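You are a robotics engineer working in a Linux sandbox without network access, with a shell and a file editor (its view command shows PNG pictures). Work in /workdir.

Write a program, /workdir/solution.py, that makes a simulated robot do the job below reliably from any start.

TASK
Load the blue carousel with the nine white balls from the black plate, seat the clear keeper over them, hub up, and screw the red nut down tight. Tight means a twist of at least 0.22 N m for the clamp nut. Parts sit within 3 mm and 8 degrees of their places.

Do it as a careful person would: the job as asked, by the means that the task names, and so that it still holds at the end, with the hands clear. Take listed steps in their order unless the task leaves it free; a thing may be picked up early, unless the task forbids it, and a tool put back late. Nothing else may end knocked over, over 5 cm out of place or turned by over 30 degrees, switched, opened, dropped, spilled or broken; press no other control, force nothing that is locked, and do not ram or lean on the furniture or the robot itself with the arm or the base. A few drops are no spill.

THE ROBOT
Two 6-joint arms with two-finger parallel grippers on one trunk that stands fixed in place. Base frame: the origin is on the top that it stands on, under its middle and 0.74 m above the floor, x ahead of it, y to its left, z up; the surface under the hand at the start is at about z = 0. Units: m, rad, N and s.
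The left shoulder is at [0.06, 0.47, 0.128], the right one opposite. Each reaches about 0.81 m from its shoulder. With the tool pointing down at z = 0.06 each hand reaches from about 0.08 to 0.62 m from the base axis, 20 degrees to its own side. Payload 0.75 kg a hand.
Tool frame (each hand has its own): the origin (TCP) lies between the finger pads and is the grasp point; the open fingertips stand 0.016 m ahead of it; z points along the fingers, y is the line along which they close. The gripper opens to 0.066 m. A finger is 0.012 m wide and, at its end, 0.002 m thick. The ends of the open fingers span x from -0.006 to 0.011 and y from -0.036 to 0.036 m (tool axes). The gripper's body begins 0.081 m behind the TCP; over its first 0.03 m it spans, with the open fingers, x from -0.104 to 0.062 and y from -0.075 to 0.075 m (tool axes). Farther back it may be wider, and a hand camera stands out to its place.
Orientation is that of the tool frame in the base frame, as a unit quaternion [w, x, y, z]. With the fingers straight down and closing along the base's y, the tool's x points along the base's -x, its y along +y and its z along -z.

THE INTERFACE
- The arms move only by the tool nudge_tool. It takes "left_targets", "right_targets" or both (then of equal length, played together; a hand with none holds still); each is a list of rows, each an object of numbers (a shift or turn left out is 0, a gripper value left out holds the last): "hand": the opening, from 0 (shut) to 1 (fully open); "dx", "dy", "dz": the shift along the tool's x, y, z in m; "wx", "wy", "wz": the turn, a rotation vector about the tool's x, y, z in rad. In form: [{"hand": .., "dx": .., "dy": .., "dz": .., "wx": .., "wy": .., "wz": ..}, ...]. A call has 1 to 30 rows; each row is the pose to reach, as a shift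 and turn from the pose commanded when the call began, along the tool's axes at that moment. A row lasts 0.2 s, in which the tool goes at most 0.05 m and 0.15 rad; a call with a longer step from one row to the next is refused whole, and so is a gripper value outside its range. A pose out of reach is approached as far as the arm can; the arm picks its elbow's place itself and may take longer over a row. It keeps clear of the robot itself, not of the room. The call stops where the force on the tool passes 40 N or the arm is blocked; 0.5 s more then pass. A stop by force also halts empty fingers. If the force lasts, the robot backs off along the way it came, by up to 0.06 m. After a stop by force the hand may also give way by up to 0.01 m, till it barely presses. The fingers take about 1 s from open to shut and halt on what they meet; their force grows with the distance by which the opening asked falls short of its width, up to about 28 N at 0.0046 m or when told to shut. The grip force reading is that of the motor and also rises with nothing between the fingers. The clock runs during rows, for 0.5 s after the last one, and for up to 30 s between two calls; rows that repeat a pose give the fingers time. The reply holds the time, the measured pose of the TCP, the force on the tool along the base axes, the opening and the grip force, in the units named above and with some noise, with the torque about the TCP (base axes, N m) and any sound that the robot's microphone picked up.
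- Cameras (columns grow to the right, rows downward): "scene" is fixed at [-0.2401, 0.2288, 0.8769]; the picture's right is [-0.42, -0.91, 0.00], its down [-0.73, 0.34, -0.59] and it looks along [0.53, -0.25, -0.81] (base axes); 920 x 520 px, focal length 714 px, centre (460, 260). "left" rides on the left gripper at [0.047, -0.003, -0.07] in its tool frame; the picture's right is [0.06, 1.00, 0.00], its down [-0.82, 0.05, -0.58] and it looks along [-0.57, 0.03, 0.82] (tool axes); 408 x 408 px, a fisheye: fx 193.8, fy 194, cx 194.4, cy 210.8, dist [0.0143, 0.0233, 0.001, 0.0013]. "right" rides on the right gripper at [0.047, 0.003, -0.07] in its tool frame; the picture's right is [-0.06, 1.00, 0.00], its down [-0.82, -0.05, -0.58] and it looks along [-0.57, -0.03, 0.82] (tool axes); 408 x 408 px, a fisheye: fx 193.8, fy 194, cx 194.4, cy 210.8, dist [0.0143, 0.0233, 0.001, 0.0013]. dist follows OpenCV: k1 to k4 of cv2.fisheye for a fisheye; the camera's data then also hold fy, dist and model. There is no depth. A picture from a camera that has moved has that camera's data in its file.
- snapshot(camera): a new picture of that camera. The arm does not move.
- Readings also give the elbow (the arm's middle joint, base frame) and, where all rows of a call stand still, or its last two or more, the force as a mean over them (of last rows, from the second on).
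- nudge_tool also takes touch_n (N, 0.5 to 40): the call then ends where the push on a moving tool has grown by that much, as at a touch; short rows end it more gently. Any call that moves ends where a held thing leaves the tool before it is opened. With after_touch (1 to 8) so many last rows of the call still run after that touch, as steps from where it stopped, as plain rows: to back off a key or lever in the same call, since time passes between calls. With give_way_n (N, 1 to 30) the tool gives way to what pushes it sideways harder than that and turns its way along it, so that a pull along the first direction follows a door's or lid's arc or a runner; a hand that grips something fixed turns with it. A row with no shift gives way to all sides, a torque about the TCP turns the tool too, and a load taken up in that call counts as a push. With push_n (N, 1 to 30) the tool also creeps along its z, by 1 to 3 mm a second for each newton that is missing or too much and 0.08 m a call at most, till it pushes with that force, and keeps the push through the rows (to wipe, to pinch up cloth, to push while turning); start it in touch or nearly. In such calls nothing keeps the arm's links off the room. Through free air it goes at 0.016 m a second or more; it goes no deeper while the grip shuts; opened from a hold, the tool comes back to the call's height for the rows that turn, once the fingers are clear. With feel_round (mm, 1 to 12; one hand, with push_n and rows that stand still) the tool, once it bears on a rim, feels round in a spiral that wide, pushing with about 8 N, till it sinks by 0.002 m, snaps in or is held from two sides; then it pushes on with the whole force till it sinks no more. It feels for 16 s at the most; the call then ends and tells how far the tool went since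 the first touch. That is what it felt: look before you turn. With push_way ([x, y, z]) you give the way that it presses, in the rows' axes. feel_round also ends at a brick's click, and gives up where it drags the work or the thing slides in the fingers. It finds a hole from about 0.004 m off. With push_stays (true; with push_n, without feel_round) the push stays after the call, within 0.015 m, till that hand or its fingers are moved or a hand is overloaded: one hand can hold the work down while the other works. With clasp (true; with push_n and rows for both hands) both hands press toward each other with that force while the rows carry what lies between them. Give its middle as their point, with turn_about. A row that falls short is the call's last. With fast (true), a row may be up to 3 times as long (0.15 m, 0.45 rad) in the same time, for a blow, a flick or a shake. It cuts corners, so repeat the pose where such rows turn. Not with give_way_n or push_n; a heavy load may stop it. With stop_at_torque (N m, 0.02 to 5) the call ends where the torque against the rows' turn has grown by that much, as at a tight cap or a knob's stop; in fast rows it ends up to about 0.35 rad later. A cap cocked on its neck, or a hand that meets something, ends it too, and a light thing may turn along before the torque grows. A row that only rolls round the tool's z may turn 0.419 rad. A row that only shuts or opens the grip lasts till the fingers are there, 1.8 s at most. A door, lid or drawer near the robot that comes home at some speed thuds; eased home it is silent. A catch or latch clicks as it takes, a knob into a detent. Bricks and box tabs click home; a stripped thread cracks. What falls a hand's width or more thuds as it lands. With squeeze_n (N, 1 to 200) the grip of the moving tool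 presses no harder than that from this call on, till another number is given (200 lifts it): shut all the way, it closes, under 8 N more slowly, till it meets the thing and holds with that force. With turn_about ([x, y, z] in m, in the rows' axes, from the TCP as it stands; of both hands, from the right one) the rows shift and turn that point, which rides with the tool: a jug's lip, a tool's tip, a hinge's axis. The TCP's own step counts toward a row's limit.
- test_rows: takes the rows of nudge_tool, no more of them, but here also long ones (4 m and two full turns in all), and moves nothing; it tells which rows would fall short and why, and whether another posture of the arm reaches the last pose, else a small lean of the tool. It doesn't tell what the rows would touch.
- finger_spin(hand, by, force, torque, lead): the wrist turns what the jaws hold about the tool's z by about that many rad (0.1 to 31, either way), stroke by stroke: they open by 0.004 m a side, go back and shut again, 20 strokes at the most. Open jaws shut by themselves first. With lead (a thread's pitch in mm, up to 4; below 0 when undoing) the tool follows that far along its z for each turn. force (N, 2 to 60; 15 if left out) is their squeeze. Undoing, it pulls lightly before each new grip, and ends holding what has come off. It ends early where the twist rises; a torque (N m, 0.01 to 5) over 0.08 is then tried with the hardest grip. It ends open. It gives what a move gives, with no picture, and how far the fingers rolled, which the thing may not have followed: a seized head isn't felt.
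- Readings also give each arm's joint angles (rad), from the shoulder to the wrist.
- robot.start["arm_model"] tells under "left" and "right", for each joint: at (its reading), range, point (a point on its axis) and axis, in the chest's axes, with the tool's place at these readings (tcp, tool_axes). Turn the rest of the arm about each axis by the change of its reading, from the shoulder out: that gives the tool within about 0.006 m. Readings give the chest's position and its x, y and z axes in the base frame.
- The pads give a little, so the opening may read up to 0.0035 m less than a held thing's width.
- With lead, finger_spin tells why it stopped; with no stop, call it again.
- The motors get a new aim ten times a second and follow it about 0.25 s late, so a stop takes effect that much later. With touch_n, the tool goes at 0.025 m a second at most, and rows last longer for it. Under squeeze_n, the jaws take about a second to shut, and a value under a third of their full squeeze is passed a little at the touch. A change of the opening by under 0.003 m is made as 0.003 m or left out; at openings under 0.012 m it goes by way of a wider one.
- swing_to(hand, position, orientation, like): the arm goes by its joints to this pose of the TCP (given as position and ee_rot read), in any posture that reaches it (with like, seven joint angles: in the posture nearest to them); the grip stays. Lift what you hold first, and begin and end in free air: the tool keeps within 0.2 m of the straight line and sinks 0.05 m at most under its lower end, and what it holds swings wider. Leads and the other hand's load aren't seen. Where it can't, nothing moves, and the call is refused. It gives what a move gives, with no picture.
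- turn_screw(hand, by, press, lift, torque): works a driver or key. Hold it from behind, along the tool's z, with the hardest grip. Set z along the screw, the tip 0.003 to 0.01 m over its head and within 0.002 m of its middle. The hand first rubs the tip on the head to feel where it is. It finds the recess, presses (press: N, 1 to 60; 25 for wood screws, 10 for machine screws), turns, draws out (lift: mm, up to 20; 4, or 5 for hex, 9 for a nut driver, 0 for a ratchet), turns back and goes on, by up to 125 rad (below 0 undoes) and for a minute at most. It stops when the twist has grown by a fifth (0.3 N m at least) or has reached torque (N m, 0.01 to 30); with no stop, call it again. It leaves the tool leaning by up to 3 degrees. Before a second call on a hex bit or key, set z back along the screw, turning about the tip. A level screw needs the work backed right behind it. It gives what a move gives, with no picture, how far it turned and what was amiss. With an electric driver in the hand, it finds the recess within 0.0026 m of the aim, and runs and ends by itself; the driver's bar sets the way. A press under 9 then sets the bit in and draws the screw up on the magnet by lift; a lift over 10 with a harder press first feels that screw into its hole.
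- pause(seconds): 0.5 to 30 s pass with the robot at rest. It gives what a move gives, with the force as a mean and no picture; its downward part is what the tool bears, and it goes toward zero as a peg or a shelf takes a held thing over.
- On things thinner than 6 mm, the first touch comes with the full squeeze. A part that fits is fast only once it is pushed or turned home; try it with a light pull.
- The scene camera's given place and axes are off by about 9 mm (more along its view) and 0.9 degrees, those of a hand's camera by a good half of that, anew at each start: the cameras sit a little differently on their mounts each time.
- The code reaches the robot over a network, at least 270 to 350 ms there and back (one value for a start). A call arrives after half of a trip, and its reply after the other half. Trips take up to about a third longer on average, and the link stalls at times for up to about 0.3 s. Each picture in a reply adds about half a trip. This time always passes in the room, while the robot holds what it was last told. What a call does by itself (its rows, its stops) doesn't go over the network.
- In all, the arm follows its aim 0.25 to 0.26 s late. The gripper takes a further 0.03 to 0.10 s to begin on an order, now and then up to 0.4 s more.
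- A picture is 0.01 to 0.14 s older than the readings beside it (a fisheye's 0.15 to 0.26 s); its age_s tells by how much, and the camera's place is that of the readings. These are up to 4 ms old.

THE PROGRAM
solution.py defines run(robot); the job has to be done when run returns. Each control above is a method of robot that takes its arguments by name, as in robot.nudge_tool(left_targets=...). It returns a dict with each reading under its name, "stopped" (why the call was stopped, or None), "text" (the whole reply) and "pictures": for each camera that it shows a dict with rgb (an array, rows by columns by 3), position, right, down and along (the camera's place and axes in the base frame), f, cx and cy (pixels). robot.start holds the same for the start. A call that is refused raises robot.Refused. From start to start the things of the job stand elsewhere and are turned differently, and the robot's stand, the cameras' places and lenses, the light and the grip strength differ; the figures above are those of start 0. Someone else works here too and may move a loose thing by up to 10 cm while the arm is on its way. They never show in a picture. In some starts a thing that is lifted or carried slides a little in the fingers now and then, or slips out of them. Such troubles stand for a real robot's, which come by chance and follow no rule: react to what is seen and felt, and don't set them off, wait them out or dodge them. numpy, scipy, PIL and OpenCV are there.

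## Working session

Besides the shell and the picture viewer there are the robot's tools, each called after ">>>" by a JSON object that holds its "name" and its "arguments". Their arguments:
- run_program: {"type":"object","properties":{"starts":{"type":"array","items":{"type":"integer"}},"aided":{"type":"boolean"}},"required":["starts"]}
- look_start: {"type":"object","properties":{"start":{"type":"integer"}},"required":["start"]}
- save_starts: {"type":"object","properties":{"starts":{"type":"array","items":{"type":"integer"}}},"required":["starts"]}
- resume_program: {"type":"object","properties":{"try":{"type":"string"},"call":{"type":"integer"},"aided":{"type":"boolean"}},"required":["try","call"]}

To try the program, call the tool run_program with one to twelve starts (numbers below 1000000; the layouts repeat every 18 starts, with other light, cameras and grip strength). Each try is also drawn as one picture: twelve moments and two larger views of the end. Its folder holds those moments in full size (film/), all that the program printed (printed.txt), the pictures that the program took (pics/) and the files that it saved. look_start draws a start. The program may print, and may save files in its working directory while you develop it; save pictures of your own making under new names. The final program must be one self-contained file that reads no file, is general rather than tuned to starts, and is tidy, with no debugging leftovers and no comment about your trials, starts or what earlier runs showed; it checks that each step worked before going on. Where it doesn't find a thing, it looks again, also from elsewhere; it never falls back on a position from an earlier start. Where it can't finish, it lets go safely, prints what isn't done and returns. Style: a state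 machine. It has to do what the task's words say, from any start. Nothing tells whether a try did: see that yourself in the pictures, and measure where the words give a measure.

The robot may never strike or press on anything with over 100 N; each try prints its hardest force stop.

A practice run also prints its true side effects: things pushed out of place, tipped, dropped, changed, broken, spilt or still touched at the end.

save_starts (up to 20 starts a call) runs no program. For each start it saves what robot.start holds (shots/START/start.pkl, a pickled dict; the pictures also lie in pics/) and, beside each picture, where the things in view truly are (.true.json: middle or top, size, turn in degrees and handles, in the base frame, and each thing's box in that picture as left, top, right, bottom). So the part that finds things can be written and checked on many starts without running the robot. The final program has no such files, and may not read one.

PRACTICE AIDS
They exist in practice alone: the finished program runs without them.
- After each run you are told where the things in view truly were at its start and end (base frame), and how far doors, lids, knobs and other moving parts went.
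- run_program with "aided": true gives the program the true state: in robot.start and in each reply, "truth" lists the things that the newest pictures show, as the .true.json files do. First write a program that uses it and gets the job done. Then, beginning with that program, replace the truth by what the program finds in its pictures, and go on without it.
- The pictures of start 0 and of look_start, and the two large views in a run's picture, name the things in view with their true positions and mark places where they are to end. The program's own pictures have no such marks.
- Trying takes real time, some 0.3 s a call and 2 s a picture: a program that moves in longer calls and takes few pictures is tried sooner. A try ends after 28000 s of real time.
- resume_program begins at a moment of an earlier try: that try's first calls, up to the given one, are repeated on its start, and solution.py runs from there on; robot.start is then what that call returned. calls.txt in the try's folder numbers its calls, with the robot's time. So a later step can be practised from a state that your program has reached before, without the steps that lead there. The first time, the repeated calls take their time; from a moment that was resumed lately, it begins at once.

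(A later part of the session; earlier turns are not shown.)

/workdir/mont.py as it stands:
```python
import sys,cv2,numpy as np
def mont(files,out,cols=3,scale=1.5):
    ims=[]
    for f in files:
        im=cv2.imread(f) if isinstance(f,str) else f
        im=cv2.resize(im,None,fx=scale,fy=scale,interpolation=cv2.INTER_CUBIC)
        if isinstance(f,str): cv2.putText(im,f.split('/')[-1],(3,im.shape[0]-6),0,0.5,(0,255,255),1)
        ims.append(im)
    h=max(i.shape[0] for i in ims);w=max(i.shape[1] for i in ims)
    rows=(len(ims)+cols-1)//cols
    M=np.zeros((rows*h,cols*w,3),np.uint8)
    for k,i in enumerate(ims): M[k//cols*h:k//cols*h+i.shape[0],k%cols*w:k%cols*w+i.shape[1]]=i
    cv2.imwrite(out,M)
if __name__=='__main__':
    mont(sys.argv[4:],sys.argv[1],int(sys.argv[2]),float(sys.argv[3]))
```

```bash
cd /workdir && cat src/d_arm.py
```

```text
# ---------------------------------------------------------------- the arms

JOINTS = [0, 1, 3, 4, 5, 6]          # the entries of the readings that are real joints
YAWS = np.linspace(-1.8, 1.8, 37)
WRIST = np.array([0.0, 0.0, -0.2])   # in the tool's frame
EASY_SPAN, FULL_SPAN = 0.57, 0.588   # from shoulder to wrist
TRAVEL_Z = 0.125                     # at this height the hand and its load clear everything
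FINGER_SPHERES = 1e-3 * np.array([   # x, y beyond half the opening, z, radius
    [-1, 1, 15, 1], [7, 1, 15, 1], [-3, 4, 4, 3], [7, 4, 4, 3], [-6, 8, -10, 5], [8, 8, -10, 5],
    [-10, 14, -30, 8], [0, 14, -30, 8], [9, 14, -30, 8], [-14, 23, -50, 11], [2, 23, -50, 11], [17, 23, -50, 11]])
BODY_SPHERES = 1e-3 * np.array([[52, 0, -78, 18]] + [[x, y, -93, 12] for x in (50, -92) for y in (0, 21, 42, 63)])


class Trouble(Exception):
    """A step did not work out; the job recovers and tries again."""


class Chain:
    """The kinematics of one arm."""

    def __init__(self, start, side):
        model, chest = start["arm_model"][side], np.array(start["chest position"])
        self.zero, self.limits = np.array(model["at"])[JOINTS], np.array(model["range"])[JOINTS]
        self.axes, self.points = unit(np.array(model["axis"])[JOINTS]), np.array(model["point"])[JOINTS] + chest
        self.tool = Pose(model["tcp"] + chest, nearest_rotation(np.array(model["tool_axes"]).T))
        self.shoulder, self.sense = self.points[1], np.sign(self.axes[0, 2])

    def unfold(self, q):
        """The tool's pose, and each joint's axis and a point on it."""
        R, shift, axes, points = np.eye(3), np.zeros(3), [], []
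        for axis, point, angle in zip(self.axes, self.points, q - self.zero):
            axes.append(R @ axis)
            points.append(R @ point + shift)
            R = R @ rotation(axis * angle)
            shift = points[-1] - R @ point
        return Pose(shift, R) @ self.tool, np.array(axes), np.array(points)

    def forward(self, q):
        return self.unfold(q)[0]

    def bearing(self, point):
        return np.arctan2(point[1] - self.shoulder[1], point[0] - self.shoulder[0])

    def solve(self, pose, q):
        """The joint angles near q that put the tool at a pose, or None."""
        for _ in range(25):
            at, axes, points = self.unfold(q)
            error = np.r_[pose.p - at.p, rotation_vector(pose.R @ at.R.T)]
            if np.abs(error).max() < 2e-6:
                return q
            slope = np.hstack([np.cross(axes, at.p - points), axes])
            step = np.linalg.solve(slope @ slope.T + 1e-7 * np.eye(6), slope @ error)
            q = q + step * min(1.0, 0.3 / np.abs(step).max())
        return None

    def posture(self, stance):
        """The elbow-up joint angles for a stance, or None."""
        swing = self.sense * self.bearing(stance)
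        return self.solve(tool_at(stance), np.array([swing, 0.3, 1.2, 0, 1.7, swing - self.sense * stance[3]]))


def stance(place, yaw, lean=(0.0, 0.0)):
    """A downward tool pose as six numbers, along which moves are interpolated."""
    return np.r_[place, yaw, lean]


def tool_at(stance):
    return tool_down(stance[:3], stance[3], stance[4:])


def raised(stance, height):
    return np.r_[stance[:2], height, stance[3:]]


def holds(place, hold, yaws=YAWS, pitches=(0.0,), rolls=(0.0,)):
    """The stances that bring a point of the tool (hold) to a place.

    Pitch leans the tool about the line along which the fingers close, roll about the other.
    """
    yaw, pitch, roll = (grid.ravel() for grid in np.meshgrid(yaws, pitches, rolls))
    stances = np.c_[np.tile(place, (len(yaw), 1)), yaw,
                    pitch * np.sin(yaw) + roll * np.cos(yaw), roll * np.sin(yaw) - pitch * np.cos(yaw)]
    stances[:, :3] -= tool_axes(stances) @ hold
    return stances


def tool_axes(stances):
    lean = Rotation.from_rotvec(np.c_[stances[:, 4:], np.zeros(len(stances))])
    return (lean * Rotation.from_rotvec(stances[:, 3:4] * UP)).as_matrix() @ FLIP.R


def shortfall(value, wanted, scale):
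    return (np.maximum(wanted - value, 0) / scale) ** 2


def crowding(stances, opening, balls, stud):
    """A cost for how near the open hand comes to balls, the stud and the table."""
    half = np.vstack([FINGER_SPHERES + [0, opening / 2, 0, 0], BODY_SPHERES])
    spheres = np.vstack([half, half * [1, -1, 1, 1]])
    points = stances[:, None, :3] + spheres[:, :3] @ tool_axes(stances).transpose(0, 2, 1)
    off_axis, height = flat_distance(points, stud), points[..., 2]
    gaps = [height] + [np.linalg.norm(points - ball, axis=2) - BALL_R for ball in balls]
    gaps += [np.hypot(np.maximum(off_axis - radius, 0), np.maximum(height - top, 0))
             for radius, top in ((STUD_R, STUD_Z), (BOSS_R, BOSS_Z))]
    gap = np.min(np.array(gaps) - spheres[:, 3], axis=(0, 2))
    return np.where(gap > 0.003, shortfall(gap, 0.011, 0.002), np.inf)


class Arm:
    """One arm with its gripper and camera. Its poses are true ones, as calibrated."""

    def __init__(self, robot, side):
        self.robot, self.side, self.reply = robot, side, robot.start
        self.chain = Chain(robot.start, side)
        self.offsets = np.zeros(6)
        self.aim = None                  # the commanded joint angles, while they are known
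        self.lags = 1e-3 * np.array([[2.5, 29, 22, 6, -1, 4], [-2.5, 1, 8, -2, -7, -4]])
        self.take(robot.start)
        picture = robot.start["pictures"][side]
        self.nominal_mount = self.chain.forward(self.q).inverse() @ camera_pose(picture)
        self.mount, self.balance = self.nominal_mount, colour_balance(picture)
        self.calibrated = self.gripping = False
        self.failed = []                 # stances that the arm could not take

    # -- readings

    def reading(self, name):
        return np.array(self.reply[f"{self.side}_{name}"])

    def take(self, reply):
        self.reply = reply
        R = Rotation.from_quat(np.roll(self.reading("ee_rot"), -1)).as_matrix()
        self.q = self.reading("joint angles")[JOINTS]
        self.refine(Pose(self.reading("position"), R))
        self.opening = float(self.reading("gripper_width"))

    def refine(self, read_pose):
        q = self.chain.solve(read_pose, self.q)
        if q is not None:
            self.q = q

    @property
    def pose(self):
        return self.chain.forward(self.q + self.offsets)

    @property
    def stance(self):
        upright = self.pose @ FLIP
        wound = self.chain.sense * (self.q[0] - self.q[5])
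        return stance(upright.p, wound + wrap(upright.yaw - wound), upright.lean)

    def look(self):
        """A new view from the hand's camera."""
        self.picture = self.robot.snapshot(camera=self.side)["pictures"][self.side]
        self.refine(camera_pose(self.picture) @ self.nominal_mount.inverse())
        return self.view()

    def view(self):
        """The hand camera's last picture, with the fingers masked."""
        view = View(self.picture, self.pose @ self.mount, self.balance)
        for side in (1, -1):
            view.hide(self.pose @ ((FINGER_SHADE + [0, self.opening / 2, 0]) * [1, side, 1]))
        dev.view(view, self.picture, self.side, balance=self.balance, tool=(self.pose.p, self.pose.R), opening=self.opening, q=self.q, offsets=self.offsets)  #DEV
        return view

    # -- choice of stance

    def span(self, stances):
        """The distance from the shoulder to the wrist."""
        return np.linalg.norm(stances[:, :3] + tool_axes(stances) @ WRIST - self.chain.shoulder, axis=1)

    def strain(self, stances):
        """A cost for how awkward stances are, with the lift out of them; infinite if impossible."""
        axes = tool_axes(stances)
        span = self.span(stances + [0, 0, 0.035, 0, 0, 0])
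        wrists = stances[:, :3] + axes @ WRIST
        roll = np.abs(self.chain.bearing(wrists.T) - stances[:, 3])
        cost = shortfall(0.5, span, 0.035) + shortfall(EASY_SPAN, span, 0.002) + shortfall(span, 0.27, 0.04) \
            + (roll / 2.2) ** 2 + np.sum(stances[:, 4:] ** 2, 1) / 0.2 ** 2
        for post in (np.zeros(2), self.chain.shoulder[:2]):
            level = np.c_[post - stances[:, :2], np.full(len(stances), 0.09)]
            x, y, _ = np.einsum("nij,ni->jn", axes, level)
            gap = np.hypot(np.maximum(np.abs(x + 0.021) - 0.083, 0), np.maximum(np.abs(y) - 0.075, 0))
            cost += shortfall(gap, 0.075, 0.012)
        for failed in self.failed:
            cost += 6 * ((flat_distance(stances[:, :3], failed[:3]) < 0.03) & (np.abs(stances[:, 3] - failed[3]) < 0.35))
        return np.where((span < FULL_SPAN) & (roll < 2.85), cost, np.inf)

    def best(self, stances, extra=0.0):
        """The least awkward of some stances, with its cost."""
        costs = self.strain(stances) + extra
        return costs.min(), stances[costs.argmin()]

    def drawn_in(self, goal):
        """The stance, moved toward the shoulder as far as is needed for the arm to reach it."""
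        wrist = tool_at(goal) @ WRIST - self.chain.shoulder
        excess = np.hypot(*wrist[:2]) - np.sqrt(EASY_SPAN ** 2 - wrist[2] ** 2)
        return goal - np.r_[unit(wrist[:2]) * max(excess, 0), np.zeros(4)]

    # -- moves

    def call(self, control, **arguments):
        """Use one of the robot's controls; the commanded pose is unknown afterwards."""
        self.aim = None
        try:
            self.take(getattr(self.robot, control)(**arguments))
        except self.robot.Refused as refusal:
            raise Trouble(f"the {self.side} arm refused {control}: {refusal}") from refusal
        dev.call(self, control, arguments)  #DEV
        return self.reply["stopped"]

    def nudge(self, rows, **options):
        return self.call("nudge_tool", **{f"{self.side}_targets": rows}, **options)

    def load(self, q):
        """How the lag of each joint grows with the weight that it bears in this posture."""
        points = self.chain.unfold(q)[2]
        return np.array([1, (0.1 + flat_distance(points[4], points[1])) / 0.58,
                         (0.1 + flat_distance(points[4], points[2])) / 0.39, 1, 1, 1])

    def lag(self, q, drive):
        """Reading less command for joints that are driven down (-1), up (1) or at ease (0)."""
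        return self.load(q) * (self.lags.mean(0) + drive * (self.lags[1] - self.lags[0]) / 2)

    def anchor(self):
        """Command the pose that the arm rests in, so that the commanded pose is known again."""
        aim = self.q - self.lag(self.q, 0.0)
        pose = self.chain.forward(aim)
        self.call("swing_to", hand=self.side, position=pose.p.tolist(),
                  orientation=np.roll(Rotation.from_matrix(pose.R).as_quat(), 1).tolist(),
                  like=self.reading("joint angles").tolist())
        self.aim = aim

    def rows(self, aims):
        origin = self.chain.forward(self.aim).inverse()
        steps = [origin @ self.chain.forward(aim) for aim in aims]
        return [dict(zip(("dx", "dy", "dz", "wx", "wy", "wz"), np.r_[step.p, rotation_vector(step.R)].tolist()))
                for step in steps]

    def play(self, aims, **options):
        """Command these joint angles in turn, in rows and calls of lawful length."""
        spaced = [self.aim]
        for aim in aims:
            step = self.chain.forward(spaced[-1]).inverse() @ self.chain.forward(aim)
            count = 1 + int(max(np.linalg.norm(step.p) / 0.046, np.linalg.norm(rotation_vector(step.R)) / 0.14))
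            spaced += list(np.linspace(spaced[-1], aim, count + 1)[1:])
        while len(spaced) > 1:
            count = next((k for k in range(1, len(spaced)) if k > 30 or abs(spaced[k][5] - self.aim[5]) > 2.0),
                         len(spaced))
            stopped = self.nudge(self.rows(spaced[1:count]), **options)
            if stopped or any("out of reach" in key for key in self.reply):
                raise Trouble(f"the {self.side} arm was stopped: {stopped or 'out of reach'}")
            spaced = spaced[count - 1:]
            self.aim = spaced[0]

    def trace(self, stances, step):
        """Joint angles along straight lines through the stances, easing in and out of each."""
        here, path = self.stance, [self.q + self.offsets]
        for there in stances:
            length = max(np.linalg.norm((there - here)[:3]) / step, np.linalg.norm((there - here)[3:]) / 0.085)
            for share in np.sin(np.linspace(0, np.pi / 2, int(np.ceil(length)) + 2)[1:]) ** 2:
                path.append(self.chain.solve(tool_at(here + share * (there - here)), path[-1]))
                if path[-1] is None:
                    raise Trouble(f"a move is beyond the {self.side} arm's reach")
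            here = there
        return np.array(path) - self.offsets

    def go(self, *stances, step=0.026, **options):
        """Move through the stances, leading each joint by the lag that its friction causes."""
        if self.aim is None:
            self.anchor()
        path = self.trace(stances, step)
        slack = 1e-3 * np.array([0.3, 0.3, 0.4, 1.2, 1.2, 3.0])
        drive, aims = np.zeros(6), []
        for before, q in zip(path, path[1:]):
            drive = np.clip(drive + (q - before) / slack, -1, 1)
            aims.append(q - self.lag(q, drive))
        try:
            self.play(aims + [aims[-1]] * 2 + [path[-1] - self.lag(path[-1], 0.0)], **options)
        except Trouble:
            self.failed.append(stances[-1])
            raise
        seen = (self.q - aims[-1]) / self.load(self.q)
        dev.note(kind="lag", side=self.side, path=path, drive=drive, aim=aims[-1], q=self.q, lags=self.lags.copy(), load=self.load(self.q))  #DEV
        for lags, way in zip(self.lags, (-1, 1)):
            lags += 0.5 * (drive == way) * np.clip(seen - lags, -0.008, 0.008)
        dev.log("   off", 1000 * (self.stance - stances[-1]))  #DEV

    def way_up(self):
        """The stances that lead straight up out of the work and on to the height for travel."""
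        here = self.stance
        lift = [here + [0, 0, 0.035, 0, 0, 0]] if here[2] < TRAVEL_Z - 0.02 else []
        return lift + [self.drawn_in(raised(here, TRAVEL_Z))] if here[2] < TRAVEL_Z - 0.04 else lift

    def travel(self, goal, **options):
        """Go over everything to a stance at the height for travel or above."""
        self.go(*self.way_up(), self.drawn_in(raised(goal, max(goal[2], TRAVEL_Z))), **options)

    def descend(self, goal):
        """Go down to a stance, the last part of the way upright and slowly."""
        self.go(goal + [0, 0, 0.03, 0, 0, 0], goal, step=0.014)

    def park(self):
        home = stance([0.36, self.chain.shoulder[1], 0.22], 0.0)
        if np.linalg.norm(self.pose.p - home[:3]) > 0.06:
            self.travel(home)

    def reach(self, goal, across, along, tries=3, **options):
        """Go to a stance and correct until it is met within these level and upright distances."""
        for _ in range(tries):
            self.go(goal, **options)
            miss = self.pose.p - goal[:3]
            if np.hypot(*miss[:2]) < across and abs(miss[2]) < along:
                return True
        return False

    def work_hand(self, opening=None, rolls=(), **options):
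        """Set the fingers, then roll the tool through these angles; tells why it stopped, if so."""
        aim = self.aim
        rows = [] if opening is None else [{"hand": opening / FULL_OPENING}]
        stopped = self.nudge(rows + [{"wz": float(angle)} for angle in rolls], **options)
        if not stopped and aim is not None:
            self.aim = aim + np.r_[np.zeros(5), rolls[-1] if len(rolls) else 0.0]
        return stopped

    def open_to(self, opening):
        for _ in range(3):
            if abs(self.opening - opening) < 0.0025 and not self.gripping:
                return
            self.work_hand(opening)
            self.gripping = False
        raise Trouble(f"the {self.side} fingers do not open")

    def grip(self, width):
        """Shut the fingers; tells whether they hold a thing of this width."""
        self.gripping = True
        self.work_hand(0.0)
        if self.opening > width:
            self.work_hand(0.0)
        return self.holding(width)

    def holding(self, width):
        return self.gripping and width - 0.009 < self.opening < width + 0.002

    @property
    def twist(self):
        """The torque with which the held thing resists a clockwise turn."""
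        return -float(self.reading("wrist_torque") @ self.chain.forward(self.q).R[:, 2])

    # -- calibration

    def calibrate(self, sightings, mount, rough):
        """Fit the joints' offsets and the camera's mount to sightings of the standing carousel.

        A sighting is a pair of joint readings and the carousel's pose in the camera's frame.
        Returns the carousel's pose and the largest distance by which a sighting disagrees.
        """
        def unpack(x):
            return (mount @ Pose(x[6:9], rotation(x[9:12])),
                    Pose.upright(rough.p + np.r_[x[12:14], 0.0], rough.yaw + x[14]))

        def disagreement(x):
            camera, carousel = unpack(x)
            poses = [self.chain.forward(q + x[:6]) @ camera @ seen for q, seen in sightings]
            return np.array([np.r_[pose.p - carousel.p, 0.12 * rotation_vector(pose.R @ carousel.R.T)]
                             for pose in poses])

        spread = np.r_[[0.04] * 6, [0.0004] * 3, [0.006] * 3, 0.015, 0.015, 0.2]
        x = spread * least_squares(lambda y: np.r_[disagreement(y * spread).ravel() / 0.0004, y], np.zeros(15)).x
        self.offsets = x[:6]
        self.mount, carousel = unpack(x)
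        dev.log("calibration", np.degrees(x[:6]), 1000 * x[6:9], np.degrees(x[9:12]), carousel.p, "\n", 1000 * disagreement(x))  #DEV
        return carousel, np.linalg.norm(disagreement(x), axis=1).max()
```

```bash
cd /workdir && cat src/e_job.py
```

```text
# ---------------------------------------------------------------- the job

BALL_HOLD = np.array([0.002, 0.0, 0.007])     # where a held ball's middle lies in the tool's frame
PART_HOLD = np.array([0.002, 0.0, 0.012])     # where the fingers meet the hub's or the nut's axis
PICK_OPENING, POCKET_OPENING, PART_OPENING, NUT_OPENING = 0.060, 0.053, 0.052, 0.046
PITCHES = (-0.3, -0.15, 0.0, 0.15, 0.3)
EASY, LAST_RESORT = 10.0, 150.0               # the most that a stance may cost
ROUGH, FINE = standing(0.1, 0.04), standing(0.015, 0.005)
STROKE = 3.2
TWIST_WANTED, TWIST_ENOUGH = 0.38, 0.31       # as read, with the wrist's own friction


class Part:
    """What the job needs to know to put the keeper or the nut on the stud."""

    def __init__(self, name, outline, radius, grip_z, rest_z):
        self.name, self.outline, self.radius = name, outline, radius
        self.grip_z, self.rest_z = grip_z, rest_z


KEEPER = Part("keeper", keeper_outline, HUB_R, 0.0105, BOSS_Z)
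NUT = Part("nut", nut_outline, NUT_R, 0.008, STUD_Z - 0.010)


class Job:
    """A state machine. Each state is a method that returns the next state, or None at the end."""

    def __init__(self, robot):
        self.robot = robot
        self.arms = [Arm(robot, "left"), Arm(robot, "right")]
        self.scene_balance = colour_balance(robot.start["pictures"]["scene"])
        self.carousel, self.filled = None, np.zeros(9, bool)
        self.loose = []                  # balls that are not in the carousel
        self.pocket = None               # where the ball in hand is to go
        self.load = None                 # width of the thing in hand and the stance it came from
        self.held = None                 # pose of the keeper or nut in the tool's frame
        self.nut = None                  # where the nut stands on the stud
        self.keeper_on = self.nut_on = self.tight = False
        self.searches = 0

    def run(self):
        state, checkpoint, troubles = self.survey, self.survey, 0
        checkpoints = (self.check_pockets, self.check_keeper, self.check_nut)
        for _ in range(200):
            checkpoint = state if state in checkpoints else checkpoint
            dev.log("STATE", state.__name__, self.arm.side, self.filled.astype(int))  #DEV
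            try:
                state = state()
            except Trouble as trouble:
                print(f"{state.__name__}: {trouble}")
                dev.log("TROUBLE", trouble)  #DEV
                troubles += 1
                self.let_go()
                state = checkpoint if troubles < 14 else None
            if state is None:
                break
        self.let_go()
        self.withdraw()
        self.report()

    # -- states

    def survey(self):
        for view, spread in self.overviews():
            found = find_carousel(view, spread)
            if found:
                self.note_carousel(*found)
                self.note_balls(view, 0.03)
                return self.check_pockets
        raise Trouble("the carousel is nowhere to be seen")

    def check_pockets(self):
        self.use(self.arm)
        self.note_balls(self.view_carousel(), 0.012)
        return self.check_keeper if self.filled.all() else self.fetch_ball

    def fetch_ball(self):
        move = self.next_move()
        if move is None:
            return self.search_balls
        arm, ball, self.pocket = move
        if arm is not self.arm:
            self.use(arm)
            return self.check_pockets
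        for _ in range(3):
            opening = POCKET_OPENING if self.pocket_of(ball) is not None else PICK_OPENING
            arm.travel(self.ball_stance(arm, ball, self.balls(), opening)[1])
            arm.open_to(opening)
            expected, ball = ball, self.ball_near(arm.look(), ball)
            if ball is None:
                return self.fetch_ball
            if flat_distance(ball, expected) < 0.025:
                break
        cost, goal = self.ball_stance(arm, ball, self.balls(), opening, arm.stance[3])
        if cost > LAST_RESORT:
            return self.fetch_ball
        arm.descend(goal)
        self.forget_ball(ball)
        self.take_hold(2 * BALL_R, "ball")
        return self.seat_ball

    def seat_ball(self):
        arm = self.arm
        for _ in range(4):
            seat, before = self.seats()[self.pocket], self.carousel
            arm.travel(self.ball_stance(arm, seat, self.balls(), POCKET_OPENING)[1])
            view, hold = self.look_past_ball()
            if self.sight_carousel(view) and self.stayed(before) and not self.filled[self.pocket]:
                break
            self.view_carousel(lambda: self.look_past_ball()[0])
            pockets = self.pockets_for(arm, LAST_RESORT)
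            if not pockets:
                raise Trouble("no empty pocket is within reach")
            self.pocket = self.pocket if self.pocket in pockets else pockets[0]
        else:
            raise Trouble("the pocket cannot be made out")
        seat = self.seats()[self.pocket]
        goal = self.ball_stance(arm, seat, self.balls(), POCKET_OPENING, arm.stance[3])[1]
        goal[:3] = seat - tool_at(goal).R @ hold
        arm.descend(goal)
        miss = arm.pose @ hold - seat
        if np.hypot(*miss[:2]) > 0.004 or miss[2] > 0.003:
            arm.reach(goal, 0.004, 0.003, 2)
        self.release(POCKET_OPENING)
        self.filled[self.pocket] = True
        return self.check_pockets if self.filled.all() else self.fetch_ball

    def search_balls(self):
        self.searches += 1
        if self.searches > 4:
            return None
        self.loose = []
        for view, _ in self.overviews():
            self.note_balls(view, 0.03)
            if self.next_move():
                break
        return self.check_pockets

    def check_keeper(self):
        if self.keeper_on:
            view = self.view_carousel()
            keeper = find_again(view, self.carousel.shifted(BOSS_Z * UP), keeper_outline, ROUGH)
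            if keeper:
                seat = self.sighted.inverse() @ keeper
                dev.log("keeper seat", seat.p, seat.yaw, seat.tilt)  #DEV
                if np.hypot(*seat.p[:2]) < 0.003 and abs(seat.p[2] - BOSS_Z) < 0.0025 \
                        and abs(wrap(seat.yaw, SECTOR)) < 0.09 and seat.tilt < 0.04:
                    return self.check_nut
                self.pick_part(KEEPER, keeper)
                return self.seat_keeper
            self.keeper_on = False
            return self.check_pockets
        return self.fetch_keeper

    def fetch_keeper(self):
        self.fetch(KEEPER, lambda view, spread: find_keeper(view, spread, self.carousel))
        return self.seat_keeper

    def seat_keeper(self):
        self.keeper_on = True
        self.put_on_stud(KEEPER, lambda: self.carousel.yaw + SECTOR * np.arange(9))
        return self.check_keeper

    def check_nut(self):
        if self.nut_on:
            self.use(min(self.arms, key=lambda arm: arm.strain(self.nut_stances(0.0, self.carousel.p + 0.07 * UP))[0]))
            view = self.view_carousel()
            nut = find_again(view, Pose(self.carousel.p + 0.068 * UP), nut_outline, FINE)
            if nut and flat_distance(nut.p, self.carousel.p) < 0.004:
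                self.nut = nut.p
                return self.finish if self.tight else self.run_down
            self.nut_on = False
        return self.fetch_nut

    def fetch_nut(self):
        self.fetch(NUT, find_nut)
        return self.start_nut

    def start_nut(self):
        self.nut_on = True
        self.put_on_stud(NUT, lambda: np.arange(24) * np.pi / 12)
        return self.check_nut

    def run_down(self):
        arm = self.arm
        yaw = arm.chain.bearing(self.nut) / 3 + STROKE / 2
        arm.open_to(NUT_OPENING)
        for stroke in range(24):
            if stroke % 3 == 0:
                self.straddle_nut(yaw, 0.0)
            arm.gripping = True
            stopped = arm.work_hand(0.0, np.linspace(0, STROKE, 17)[1:], stop_at_torque=0.12)
            if not arm.holding(2 * NUT_R):
                raise Trouble("the fingers lost the nut")
            if stopped:
                arm.open_to(NUT_OPENING)
                return self.tighten
            arm.gripping = False
            if arm.work_hand(NUT_OPENING, -np.linspace(0, STROKE, 9)[1:]):
                raise Trouble("the hand cannot turn back")
        raise Trouble("the nut does not come down")

    def tighten(self):
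        arm = self.arm
        self.straddle_nut(arm.stance[3], PART_HOLD[0])
        if self.nut[2] > BOSS_Z + HUB_Z + 0.003:
            raise Trouble("the nut sticks before it is down")
        if not arm.grip(2 * NUT_R):
            raise Trouble("the fingers missed the nut")
        twists = []
        while len(twists) < 10 and max(twists, default=0) < TWIST_WANTED:
            if arm.work_hand(rolls=[0.025, 0.05, 0.05]):
                raise Trouble("the tightening was stopped")
            twists.append(arm.twist)
            dev.log("twist", arm.twist, arm.q[5], arm.reading("grasp_force"))  #DEV
            if len(twists) > 3 and max(twists[-3:]) < max(twists[:-3]) + 0.01:
                break
        arm.open_to(NUT_OPENING)
        if max(twists) < 0.15:
            return self.run_down
        if max(twists) < TWIST_ENOUGH:
            raise Trouble(f"the twist only reached {max(twists):.2f} N m")
        self.tight = True
        print(f"The nut bore a twist of {max(twists):.2f} N m.")
        return self.check_nut

    def finish(self):
        return None

    # -- looking

    def overviews(self):
        """Views of the whole table, each with the doubt about it: the fixed camera's, then the hands'."""
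        for _ in range(2):
            picture = self.robot.snapshot(camera="scene")["pictures"]["scene"]
            view = View(picture, balance=self.scene_balance)
            dev.view(view, picture, "scene", balance=self.scene_balance)  #DEV
            yield view, standing(0.03, 0.015)
            self.withdraw()
        for arm in self.arms[::-1] if self.filled.all() else self.arms:
            self.switch_to(arm)
            for x, y in ((0.17, 0.24), (0.36, 0.14), (0.44, 0.40)):
                arm.travel(stance([x, -arm.chain.sense * y, 0.25], 0.0))
                yield arm.look(), FINE if arm.calibrated else ROUGH

    def note_carousel(self, pose, filled):
        self.sighted, self.filled = pose, filled
        self.carousel = Pose.upright(pose.p, pose.yaw)
        dev.log("carousel", pose.p, pose.yaw, pose.lean, filled.astype(int))  #DEV

    def sight_carousel(self, view, spread=FINE):
        found = find_carousel(view, spread, self.carousel, self.filled, self.keeper_on)
        if found:
            self.note_carousel(*found)
        return bool(found)

    def stayed(self, before):
        """Whether the carousel still stands about where it stood before."""
        return flat_distance(self.carousel.p, before.p) < 0.015 and abs(wrap(self.carousel.yaw - before.yaw)) < 0.15

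    def view_carousel(self, look=None):
        """Look at the whole carousel from above and bring its pose and pockets up to date."""
        arm = self.arm
        for distance in (0.17, 0.2, 0.26):
            before = self.carousel
            arm.travel(arm.best(holds(before.p, [0.035, 0, distance], pitches=PITCHES[1:]))[1])
            view = (look or arm.look)()
            if self.sight_carousel(view) and flat_distance(self.carousel.p, before.p) < 0.03:
                return view
        if self.load is None:
            for view, spread in self.overviews():
                if self.sight_carousel(view, spread):
                    break
        raise Trouble("the carousel is not where it was")

    def look_past_ball(self):
        """A view with the ball in hand masked, and that ball's middle in the tool's frame."""
        arm = self.arm
        view = arm.look()
        ball = find_again(view, Pose(arm.pose @ BALL_HOLD), ball_outline, [1e-3] * 3 + [0.01] * 3)
        if not arm.holding(2 * BALL_R):
            raise Trouble("the ball has slipped out")
        hold = arm.pose.inverse() @ ball.p if ball else BALL_HOLD
        dev.log("ball hold", 1000 * hold, ball is not None)  #DEV
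        view.hide_sphere(arm.pose @ hold, 1.05 * BALL_R)
        return view, hold

    # -- keeping track of the balls

    def seats(self):
        return self.carousel @ (RING + SEAT_Z * UP)

    def balls(self):
        return self.loose + list(self.seats()[self.filled])

    def pocket_of(self, ball, within=0.012):
        distances = flat_distance(self.seats(), ball)
        return int(distances.argmin()) if distances.min() < within else None

    def note_balls(self, view, slack):
        """Add the loose balls in a view to the known ones; returns all balls in it."""
        seen = [ball for ball in find_balls(view, slack) if abs(ball[1]) < TABLE[3] - 0.03]
        self.loose = [ball for ball in self.loose if all(flat_distance(ball, new) > 0.035 for new in seen)]
        self.loose += [np.r_[ball[:2], np.clip(ball[2], BALL_R, DECK_Z + BALL_R)] for ball in seen
                       if self.pocket_of(ball, BALL_R) is None]
        dev.log("loose", len(self.loose), np.round(self.loose, 3).tolist())  #DEV
        return seen

    def ball_near(self, view, expected):
        """The ball in this view that is nearest to the expected place; a missing one is forgotten."""
        if self.pocket_of(expected) is not None:
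            self.sight_carousel(view)
        seen = [ball for ball in self.note_balls(view, 0.012) if flat_distance(ball, expected) < 0.035]
        if not seen:
            self.forget_ball(expected)
        return min(seen, key=lambda ball: flat_distance(ball, expected), default=None)

    def forget_ball(self, ball):
        self.loose = [other for other in self.loose if flat_distance(other, ball) > BALL_R]
        self.filled = self.filled & (flat_distance(self.seats(), ball) > 0.012)

    def ball_stance(self, arm, place, balls, opening, yaw=None):
        """The best stance for taking or leaving a ball among others, near a yaw if given; with its cost."""
        stances = holds(place, BALL_HOLD, pitches=PITCHES + (0.45, 0.6), rolls=(-0.1, 0.0, 0.1))
        others = [ball for ball in balls if BALL_R < flat_distance(ball, place) < 0.15]
        extra = crowding(stances, opening, others, self.carousel.p)
        return arm.best(stances, extra if yaw is None else extra + (stances[:, 3] - yaw) ** 2)

    def pockets_for(self, arm, limit, among=None):
        """The pockets (by default the empty ones) that an arm can serve, the hardest first."""
        seats = self.seats()
        around = self.balls() if among is None else seats
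        costs = {int(k): self.ball_stance(arm, seats[k], around, POCKET_OPENING)[0]
                 for k in (np.flatnonzero(~self.filled) if among is None else among)}
        return sorted((k for k in costs if costs[k] < limit), key=costs.get, reverse=True)

    def next_move(self):
        """An arm, a ball and a pocket for it, or None.

        Pockets beyond the loading arm's reach are filled by the other arm from pockets
        that both can reach.
        """
        for limit in (EASY, LAST_RESORT):
            picks = {arm: sorted((cost, k) for k, ball in enumerate(self.loose)
                                 if (cost := self.ball_stance(arm, ball, self.balls(), PICK_OPENING)[0]) < limit)
                     for arm in self.arms}
            for arm, other in itertools.permutations(sorted(self.arms, key=lambda arm: arm is not self.arm)):
                pockets = self.pockets_for(arm, limit)
                if pockets and picks[arm]:
                    return arm, self.loose[picks[arm][0][1]], pockets[0]
                if pockets and picks[other]:
                    served = self.pockets_for(other, limit, range(9))
                    beyond = [k for k in pockets if k not in served]
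                    sources = self.pockets_for(arm, limit, [k for k in served if self.filled[k]])
                    if beyond and sources:
                        return arm, self.seats()[sources[-1]], beyond[0]
        return None

    # -- the keeper and the nut

    def fetch(self, part, find):
        """Find a part on the table, look at it closely and pick it up."""
        pose = next(filter(None, (find(view, spread) for view, spread in self.overviews())), None)
        if pose is None:
            raise Trouble(f"the {part.name} is nowhere to be seen")
        pose = Pose(pose.p * [1, 1, 0])
        self.use(min(self.arms, key=lambda arm: self.part_stance(arm, part, pose)[0]))
        arm = self.arm
        arm.open_to(PART_OPENING)
        arm.travel(self.part_stance(arm, part, pose)[1])
        for _ in range(4):
            expected, pose = pose, find(arm.look(), FINE)
            if pose is None:
                raise Trouble(f"the {part.name} is not where it was")
            low = arm.pose.p[2] < 0.08
            if low and flat_distance(pose.p, expected.p) < 0.008:
                return self.pick_part(part, pose)
            goal = self.part_stance(arm, part, pose)[1]
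            if flat_distance(goal[:3], arm.pose.p) < 0.035:
                arm.go(goal + [0, 0, 0.04, 0, 0, 0])
            else:
                arm.travel(goal)
        raise Trouble(f"the {part.name} does not stay in one place")

    def part_stance(self, arm, part, pose):
        """The best stance for a grip that also suits the stud, with its cost."""
        choices = []
        for pitch in PITCHES[2:]:
            cost, goal = arm.best(holds(pose @ (part.grip_z * UP), PART_HOLD, pitches=[pitch]))
            on_stud = holds(self.carousel.p + (STUD_Z + part.grip_z - 0.015) * UP, PART_HOLD, pitches=[pitch])
            choices.append((cost + arm.best(on_stud)[0] + 20 * pitch, goal))
        return min(choices, key=lambda choice: choice[0])

    def pick_part(self, part, pose):
        arm = self.arm
        goal = self.part_stance(arm, part, pose)[1]
        arm.open_to(PART_OPENING)
        if arm.pose.p[2] > goal[2] + 0.05:
            arm.travel(goal)
            arm.descend(goal)
        arm.reach(goal, 0.0015, 0.0012, step=0.012)
        self.take_hold(2 * part.radius, part.name)
        self.held = arm.pose.inverse() @ pose

    def look_past_part(self, part):
        """A view with the part in hand masked; brings that part's pose in the hand up to date."""
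        arm = self.arm
        view = arm.look()
        pose = find_again(view, arm.pose @ self.held, part.outline, [0.1 if part is KEEPER else 0.02] * 3 + [0.01] * 3)
        if pose is None or not arm.holding(2 * part.radius):
            raise Trouble(f"the {part.name} is no longer well held")
        self.held = arm.pose.inverse() @ pose
        dev.log("held", 1000 * self.held.p, (FLIP @ self.held).lean, "at", 1000 * (pose.p - self.carousel.p), pose.lean)  #DEV
        view.hide_sphere(pose @ (0.01 * UP), 1.25 * part.radius)
        return view

    def on_axis(self, height, yaws):
        """The best stance that holds the part in hand upright on the stud's axis at this height."""
        tools = [Pose.upright(self.carousel.p + height * UP, yaw) @ self.held.inverse() @ FLIP for yaw in yaws]
        stances = np.array([stance(tool.p, tool.yaw, tool.lean) for tool in tools])
        near = flat_distance(self.arm.pose.p, self.carousel.p) < 0.03
        return self.arm.best(stances - [0, 0, 0.03, 0, 0, 0], 30 * near * (stances[:, 3] - self.arm.stance[3]) ** 2)[1] + [0, 0, 0.03, 0, 0, 0]

    def put_on_stud(self, part, yaws):
        """Bring the part in hand over the stud, lower it as far as it slides, and let go."""
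        arm = self.arm

        def height():
            return (arm.pose @ self.held).p[2] - self.carousel.p[2]

        for _ in range(5):
            before = self.carousel
            arm.travel(self.on_axis(STUD_Z + 0.018, yaws()))
            if not self.sight_carousel(self.look_past_part(part)):
                self.view_carousel(lambda: self.look_past_part(part))
                continue
            if not self.stayed(before):
                continue
            arm.reach(self.on_axis(STUD_Z + 0.006, yaws()), 0.0008, 0.002, step=0.01)
            arm.go(self.on_axis(STUD_Z - 0.008, yaws()), step=0.005)
            self.look_past_part(part)
            if height() > STUD_Z - 0.003:
                arm.nudge([{}] * 3, push_n=5, feel_round=3)
                self.look_past_part(part)
            if height() < STUD_Z - 0.003:
                if height() > part.rest_z + 0.004:
                    arm.go(self.on_axis(part.rest_z - 0.001, yaws()), step=0.006)
                return self.release(PART_OPENING)
        raise Trouble(f"the {part.name} does not go onto the stud")

    def nut_stances(self, yaw, nut, ahead=0.0):
        return holds(nut + NUT.grip_z * UP, [ahead, 0, PART_HOLD[2]], [yaw])

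    def straddle_nut(self, yaw, ahead):
        """Put the open fingers round the nut on the stud, with its axis this far along the tool's x."""
        arm = self.arm
        for _ in range(3):
            goal = self.nut_stances(yaw, self.nut, ahead)[0]
            if np.linalg.norm((arm.stance - goal)[:3]) > 0.015:
                arm.travel(goal)
            elif np.linalg.norm((arm.stance - goal)[3:]) > 0.05:
                arm.go(goal)
            nut = find_again(arm.look(), Pose(self.nut), nut_outline, FINE)
            if nut is None:
                raise Trouble("the nut is not where it was")
            self.nut = nut.p
            dev.log("nut", self.nut, self.nut - self.carousel.p)  #DEV
            goal = self.nut_stances(yaw, self.nut, ahead)[0]
            miss = arm.stance - goal
            if np.hypot(*miss[:2]) < 0.0012 and abs(miss[2]) < 0.0012:
                return
            if arm.reach(goal, 0.001, 0.0012, step=0.012):
                return

    # -- the hands

    def switch_to(self, arm):
        for other in self.arms:
            if other is not arm:
                other.park()
        self.arm = arm

    def use(self, arm):
        """Make an arm the working one, and calibrate it if that has not been done."""
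        self.switch_to(arm)
        if arm.calibrated:
            return
        arm.open_to(FULL_OPENING)
        mount, sightings, rough = None, [], self.carousel
        for turn, pitch, roll, hold in ((1.05, 0.0, 0.0, (-0.03, 0, 0.20)), (1.7, 0.0, 0.2, (-0.02, 0, 0.145)),
                                        (0.9, 0.3, 0.0, (-0.08, 0, 0.19)), (-0.3, 0.1, -0.2, (-0.02, 0, 0.145))):
            arm.travel(holds(self.carousel.p * [1, 1, 0], hold, [arm.chain.sense * turn], [pitch], [roll])[0])
            view = arm.look()
            if mount is None:
                mount = find_mount(arm.picture, arm.nominal_mount, arm.opening)
                arm.mount = mount or arm.nominal_mount
                view = arm.view()
            found = find_carousel(view, ROUGH, self.carousel, self.filled, self.keeper_on)
            if found and mount:
                sightings.append((arm.q, view.pose.inverse() @ found[0]))
                pose, misfit = arm.calibrate(sightings, mount, Pose.upright(rough.p * [1, 1, 0], found[0].yaw))
                if misfit > 0.004:
                    self.note_carousel(*found)
                    raise Trouble("the carousel moved while it was being measured")
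                self.note_carousel(pose, found[1])
        if len(sightings) < 3:
            for view, spread in self.overviews():
                if self.sight_carousel(view, spread):
                    break
            raise Trouble(f"the {arm.side} hand cannot make out the carousel")
        arm.calibrated = True

    def take_hold(self, width, name):
        if not self.arm.grip(width):
            raise Trouble(f"the fingers missed the {name}")
        self.load = (width, self.arm.stance)

    def release(self, opening):
        if not self.arm.holding(self.load[0]):
            raise Trouble("the load has slipped out")
        self.arm.open_to(opening)
        self.load = None

    def let_go(self):
        """Put back what the hand still holds, and open it."""
        arm, load, self.load = self.arm, self.load, None
        try:
            if load and arm.holding(load[0]):
                arm.travel(load[1])
                arm.descend(load[1])
        except Trouble as trouble:
            print(f"let_go: {trouble}")
        if arm.gripping:
            arm.work_hand(POCKET_OPENING)
            arm.gripping = False

    def withdraw(self):
        for arm in sorted(self.arms, key=lambda arm: arm is not self.arm):
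            try:
                arm.park()
            except Trouble as trouble:
                print(f"withdraw: {trouble}")

    def report(self):
        missing = [text for text, done in ((f"{np.sum(~self.filled)} of the balls are not loaded", self.filled.all()),
                                           ("the keeper is not seated", self.keeper_on),
                                           ("the nut is not tight", self.tight)) if not done]
        print("Not done: " + "; ".join(missing) + "." if missing else "Done.")


def run(robot):
    dev.guard(lambda: Job(robot).run(), robot)  #DEV
    return  #DEV
    Job(robot).run()
```

```bash
cd /workdir && cat build.py dev_src.py ed.py tools.py; ls runs; ls runs/007_start0
```

```text
import sys,glob,re
def build(extra=None,final=False,out='solution.py',parts=None):
    files=sorted(glob.glob('src/*.py')) if parts is None else [f for f in sorted(glob.glob('src/*.py')) if f[4] in parts]
    s=''.join(open(f).read() for f in files)
    if final: s=''.join(l for l in s.splitlines(True) if not l.rstrip().endswith('#DEV'))
    else: s=s.replace('import dev  #DEV\n',open('dev_src.py').read())
    if extra: s+='\n\n'+open(extra).read()
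    open(out,'w').write(s);compile(s,out,'exec')
if __name__=='__main__':
    a=sys.argv[1:]
    if a==['final']: build(final=True)
    else: build(a[0] if a else None); build(out='lib.py')
class dev:
    import pickle as _pk, os as _os
    lines=[];data=[];shown=[];last=None;views=0;keep=True
    @classmethod
    def log(c,*a):
        with np.printoptions(precision=4,suppress=True,linewidth=200):
            s=' '.join(f'{x:.4f}' if isinstance(x,float) else str(x) for x in a)
        c.lines.append(s)
    @classmethod
    def note(c,**k): c.data.append(k)
    @classmethod
    def show(c,view,pose,outline,text):
        rows=outline(pose.inverse()@view.pose.p);px=view.pixels(pose@rows[:,:3])
        if not hasattr(view,'marks'): view.marks=[]
        if not text.startswith('ball'): c.log('      fit',text)
        view.marks.append((px[view.sees(px)].astype(np.float32),text))
    @classmethod
    def view(c,view,picture,name,**k):
        if not hasattr(view,'marks'): view.marks=[]
        view.number=c.views;c.views+=1
        pic=dict(picture);pic['rgb']=cv2.imencode('.png',pic['rgb'])[1]
        c.data.append(dict(kind='view',n=view.number,name=name,pic=pic,pose=(view.pose.p,view.pose.R),marks=view.marks,usable=cv2.imencode('.png',view.usable.astype(np.uint8))[1],**k))
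        c.log('   view',view.number,name)
    ncall=0
    @classmethod
    def call(c,arm,control,arguments):
        r=arm.reply
        a={k:(len(v) if k.endswith('targets') else v) for k,v in arguments.items() if k not in ('position','orientation','like','hand')}
        c.log(f"  #{c.ncall} t={r['time_s']} {arm.side[0]} {control}",a,'at',arm.stance,'w',arm.opening,'g',arm.reading('grasp_force'),'q3',round(arm.q[2],2),'F',arm.reading('contact_force'),'Tz',arm.reading('wrist_torque')[2],'STOP '+str(r['stopped']) if r['stopped'] else '',{k:v for k,v in r.items() if not k.startswith(('left','right','chest','time_s','text','stopped','pictures','truth'))} or '')
        if control!='swing_to' and (control!='nudge_tool' or len(a)>1 or r['stopped']): c.log('     text:',' | '.join(l for l in r['text'].splitlines() if not l.startswith(('left_','right_','chest','time_s'))))
        if 'truth' in r:
            for t in r['truth']:
                if t['name']!='sample ball':
                    v=(t['centre'],t['yaw'],t['tilt']);o=c.truth.get(t['name'])
                    if o is None or np.abs(np.subtract(o[0],v[0])).max()>0.0015 or abs(o[2]-v[2])>1: c.log('     TRUTH',t['name'],v);c.truth[t['name']]=v
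    truth={}
    @classmethod
    def guard(c,f,robot):
        for name in ('nudge_tool','snapshot','swing_to','pause','test_rows'):
            def wrapped(_f=getattr(robot,name),**k):
                c.ncall+=1;return _f(**k)
            try: setattr(robot,name,wrapped)
            except Exception as e: c.log('nowrap',e)
        try: f()
        except Exception:
            import traceback;c.log(traceback.format_exc());print(traceback.format_exc()[-700:])
        finally: c.save()
    @classmethod
    def save(c):
        open('log.txt','w').write('\n'.join(c.lines)+'\n');c._pk.dump(c.data,open('log.pkl','wb'))
import os;os.chdir('/workdir')
A,B,C,D,E='src/a_base.py','src/b_view.py','src/c_parts.py','src/d_arm.py','src/e_job.py'
def sub(f,a,b):
    s=open(f).read();assert s.count(a)==1,(f,a,s.count(a));open(f,'w').write(s.replace(a,b))
def between(f,a,b,new):
    s=open(f).read();i=s.index(a);j=s.index(b,i);open(f,'w').write(s[:i]+new+s[j:])
import pickle,cv2,numpy as np,glob,json
from mont import mont
np.set_printoptions(precision=4,suppress=True,linewidth=200)
def overlay(rgb,marks,s=2,usable=None,only=None):
    im=cv2.resize(np.ascontiguousarray(rgb[:,:,::-1]).astype(np.uint8),None,fx=s,fy=s,interpolation=cv2.INTER_CUBIC)
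    if usable is not None:
        cs=cv2.findContours(cv2.resize((usable>0.5).astype(np.uint8),im.shape[1::-1]),cv2.RETR_LIST,cv2.CHAIN_APPROX_NONE)[0];cv2.drawContours(im,cs,-1,(255,0,255),1)
    cols=[(0,255,255),(0,255,0),(255,255,0),(0,128,255),(255,0,255)]
    k=0
    for px,t in marks:
        if only and not t.startswith(only): continue
        for u in px: cv2.circle(im,tuple(((u+.5)*s).astype(int).tolist()),1,cols[k%5],-1)
        if k<14: cv2.putText(im,t,(3,im.shape[0]-24-14*k),0,0.45,cols[k%5],1)
        k+=1
    return im
def data(run): return pickle.load(open(f'runs/{run}/log.pkl','rb'))
def views(run): return {d['n']:d for d in data(run) if d.get('kind')=='view'}
def pic(d):
    p=dict(d['pic']);p['rgb']=cv2.imdecode(p['rgb'],1);return p
def mkview(d):
    import lib
    v=lib.View(pic(d),lib.Pose(*d['pose']),d.get('balance',np.ones(3)));v.usable=cv2.imdecode(d['usable'],0).astype(np.float32);v.marks=[];return v
def sheet(run,ns,s=1.5,cols=3,marks=True,out='pics/a.png'):
    V=views(run);ims=[]
    for n in ns:
        d=V[n];rgb=pic(d)['rgb'];sc=s if rgb.shape[1]<500 else s*408/920
        im=overlay(rgb,d['marks'] if marks else [],sc);cv2.putText(im,f"{n} {d['name']}",(3,im.shape[0]-6),0,0.5,(255,255,255),1);ims.append(im)
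    mont(ims,out,cols,1)
if __name__=='__main__':
    import sys
    sheet(sys.argv[1],[int(x) for x in sys.argv[4:]],float(sys.argv[2]),int(sys.argv[3]))
002_start0
003_start0
003_start3
003_start9
004_start0
005_start0
006_start0
007_start0
007_start10
007_start11
007_start16
calls.txt
film
film.png
log.pkl
log.txt
pics
printed.txt
solution.py
```

```bash
cd /workdir && python3 tools.py 007_start0 1.5 3 34 35 36 37 38 39; grep -n "STATE\|TROUBLE" runs/007_start0/log.txt | sed -n 20,40p
```

```text
230:STATE seat_ball left [1 1 1 1 0 1 1 1 1]
241:STATE check_pockets left [1 1 1 1 1 1 1 1 1]
249:STATE check_keeper left [1 1 1 1 1 1 1 1 1]
250:STATE fetch_keeper left [1 1 1 1 1 1 1 1 1]
305:STATE seat_keeper right [1 1 1 1 1 1 1 1 1]
329:STATE check_keeper right [1 1 1 1 1 1 1 1 1]
346:TROUBLE the carousel is not where it was
347:STATE check_keeper right [1 1 1 1 1 1 1 1 1]
365:TROUBLE the carousel is not where it was
366:STATE check_keeper right [1 1 1 1 1 1 1 1 1]
384:TROUBLE the carousel is not where it was
385:STATE check_keeper right [1 1 1 1 1 1 1 1 1]
403:TROUBLE the carousel is not where it was
404:STATE check_keeper right [1 1 1 1 1 1 1 1 1]
422:TROUBLE the carousel is not where it was
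423:STATE check_keeper right [1 1 1 1 1 1 1 1 1]
441:TROUBLE the carousel is not where it was
442:STATE check_keeper right [1 1 1 1 1 1 1 1 1]
460:TROUBLE the carousel is not where it was
461:STATE check_keeper right [1 1 1 1 1 1 1 1 1]
479:TROUBLE the carousel is not where it was
```

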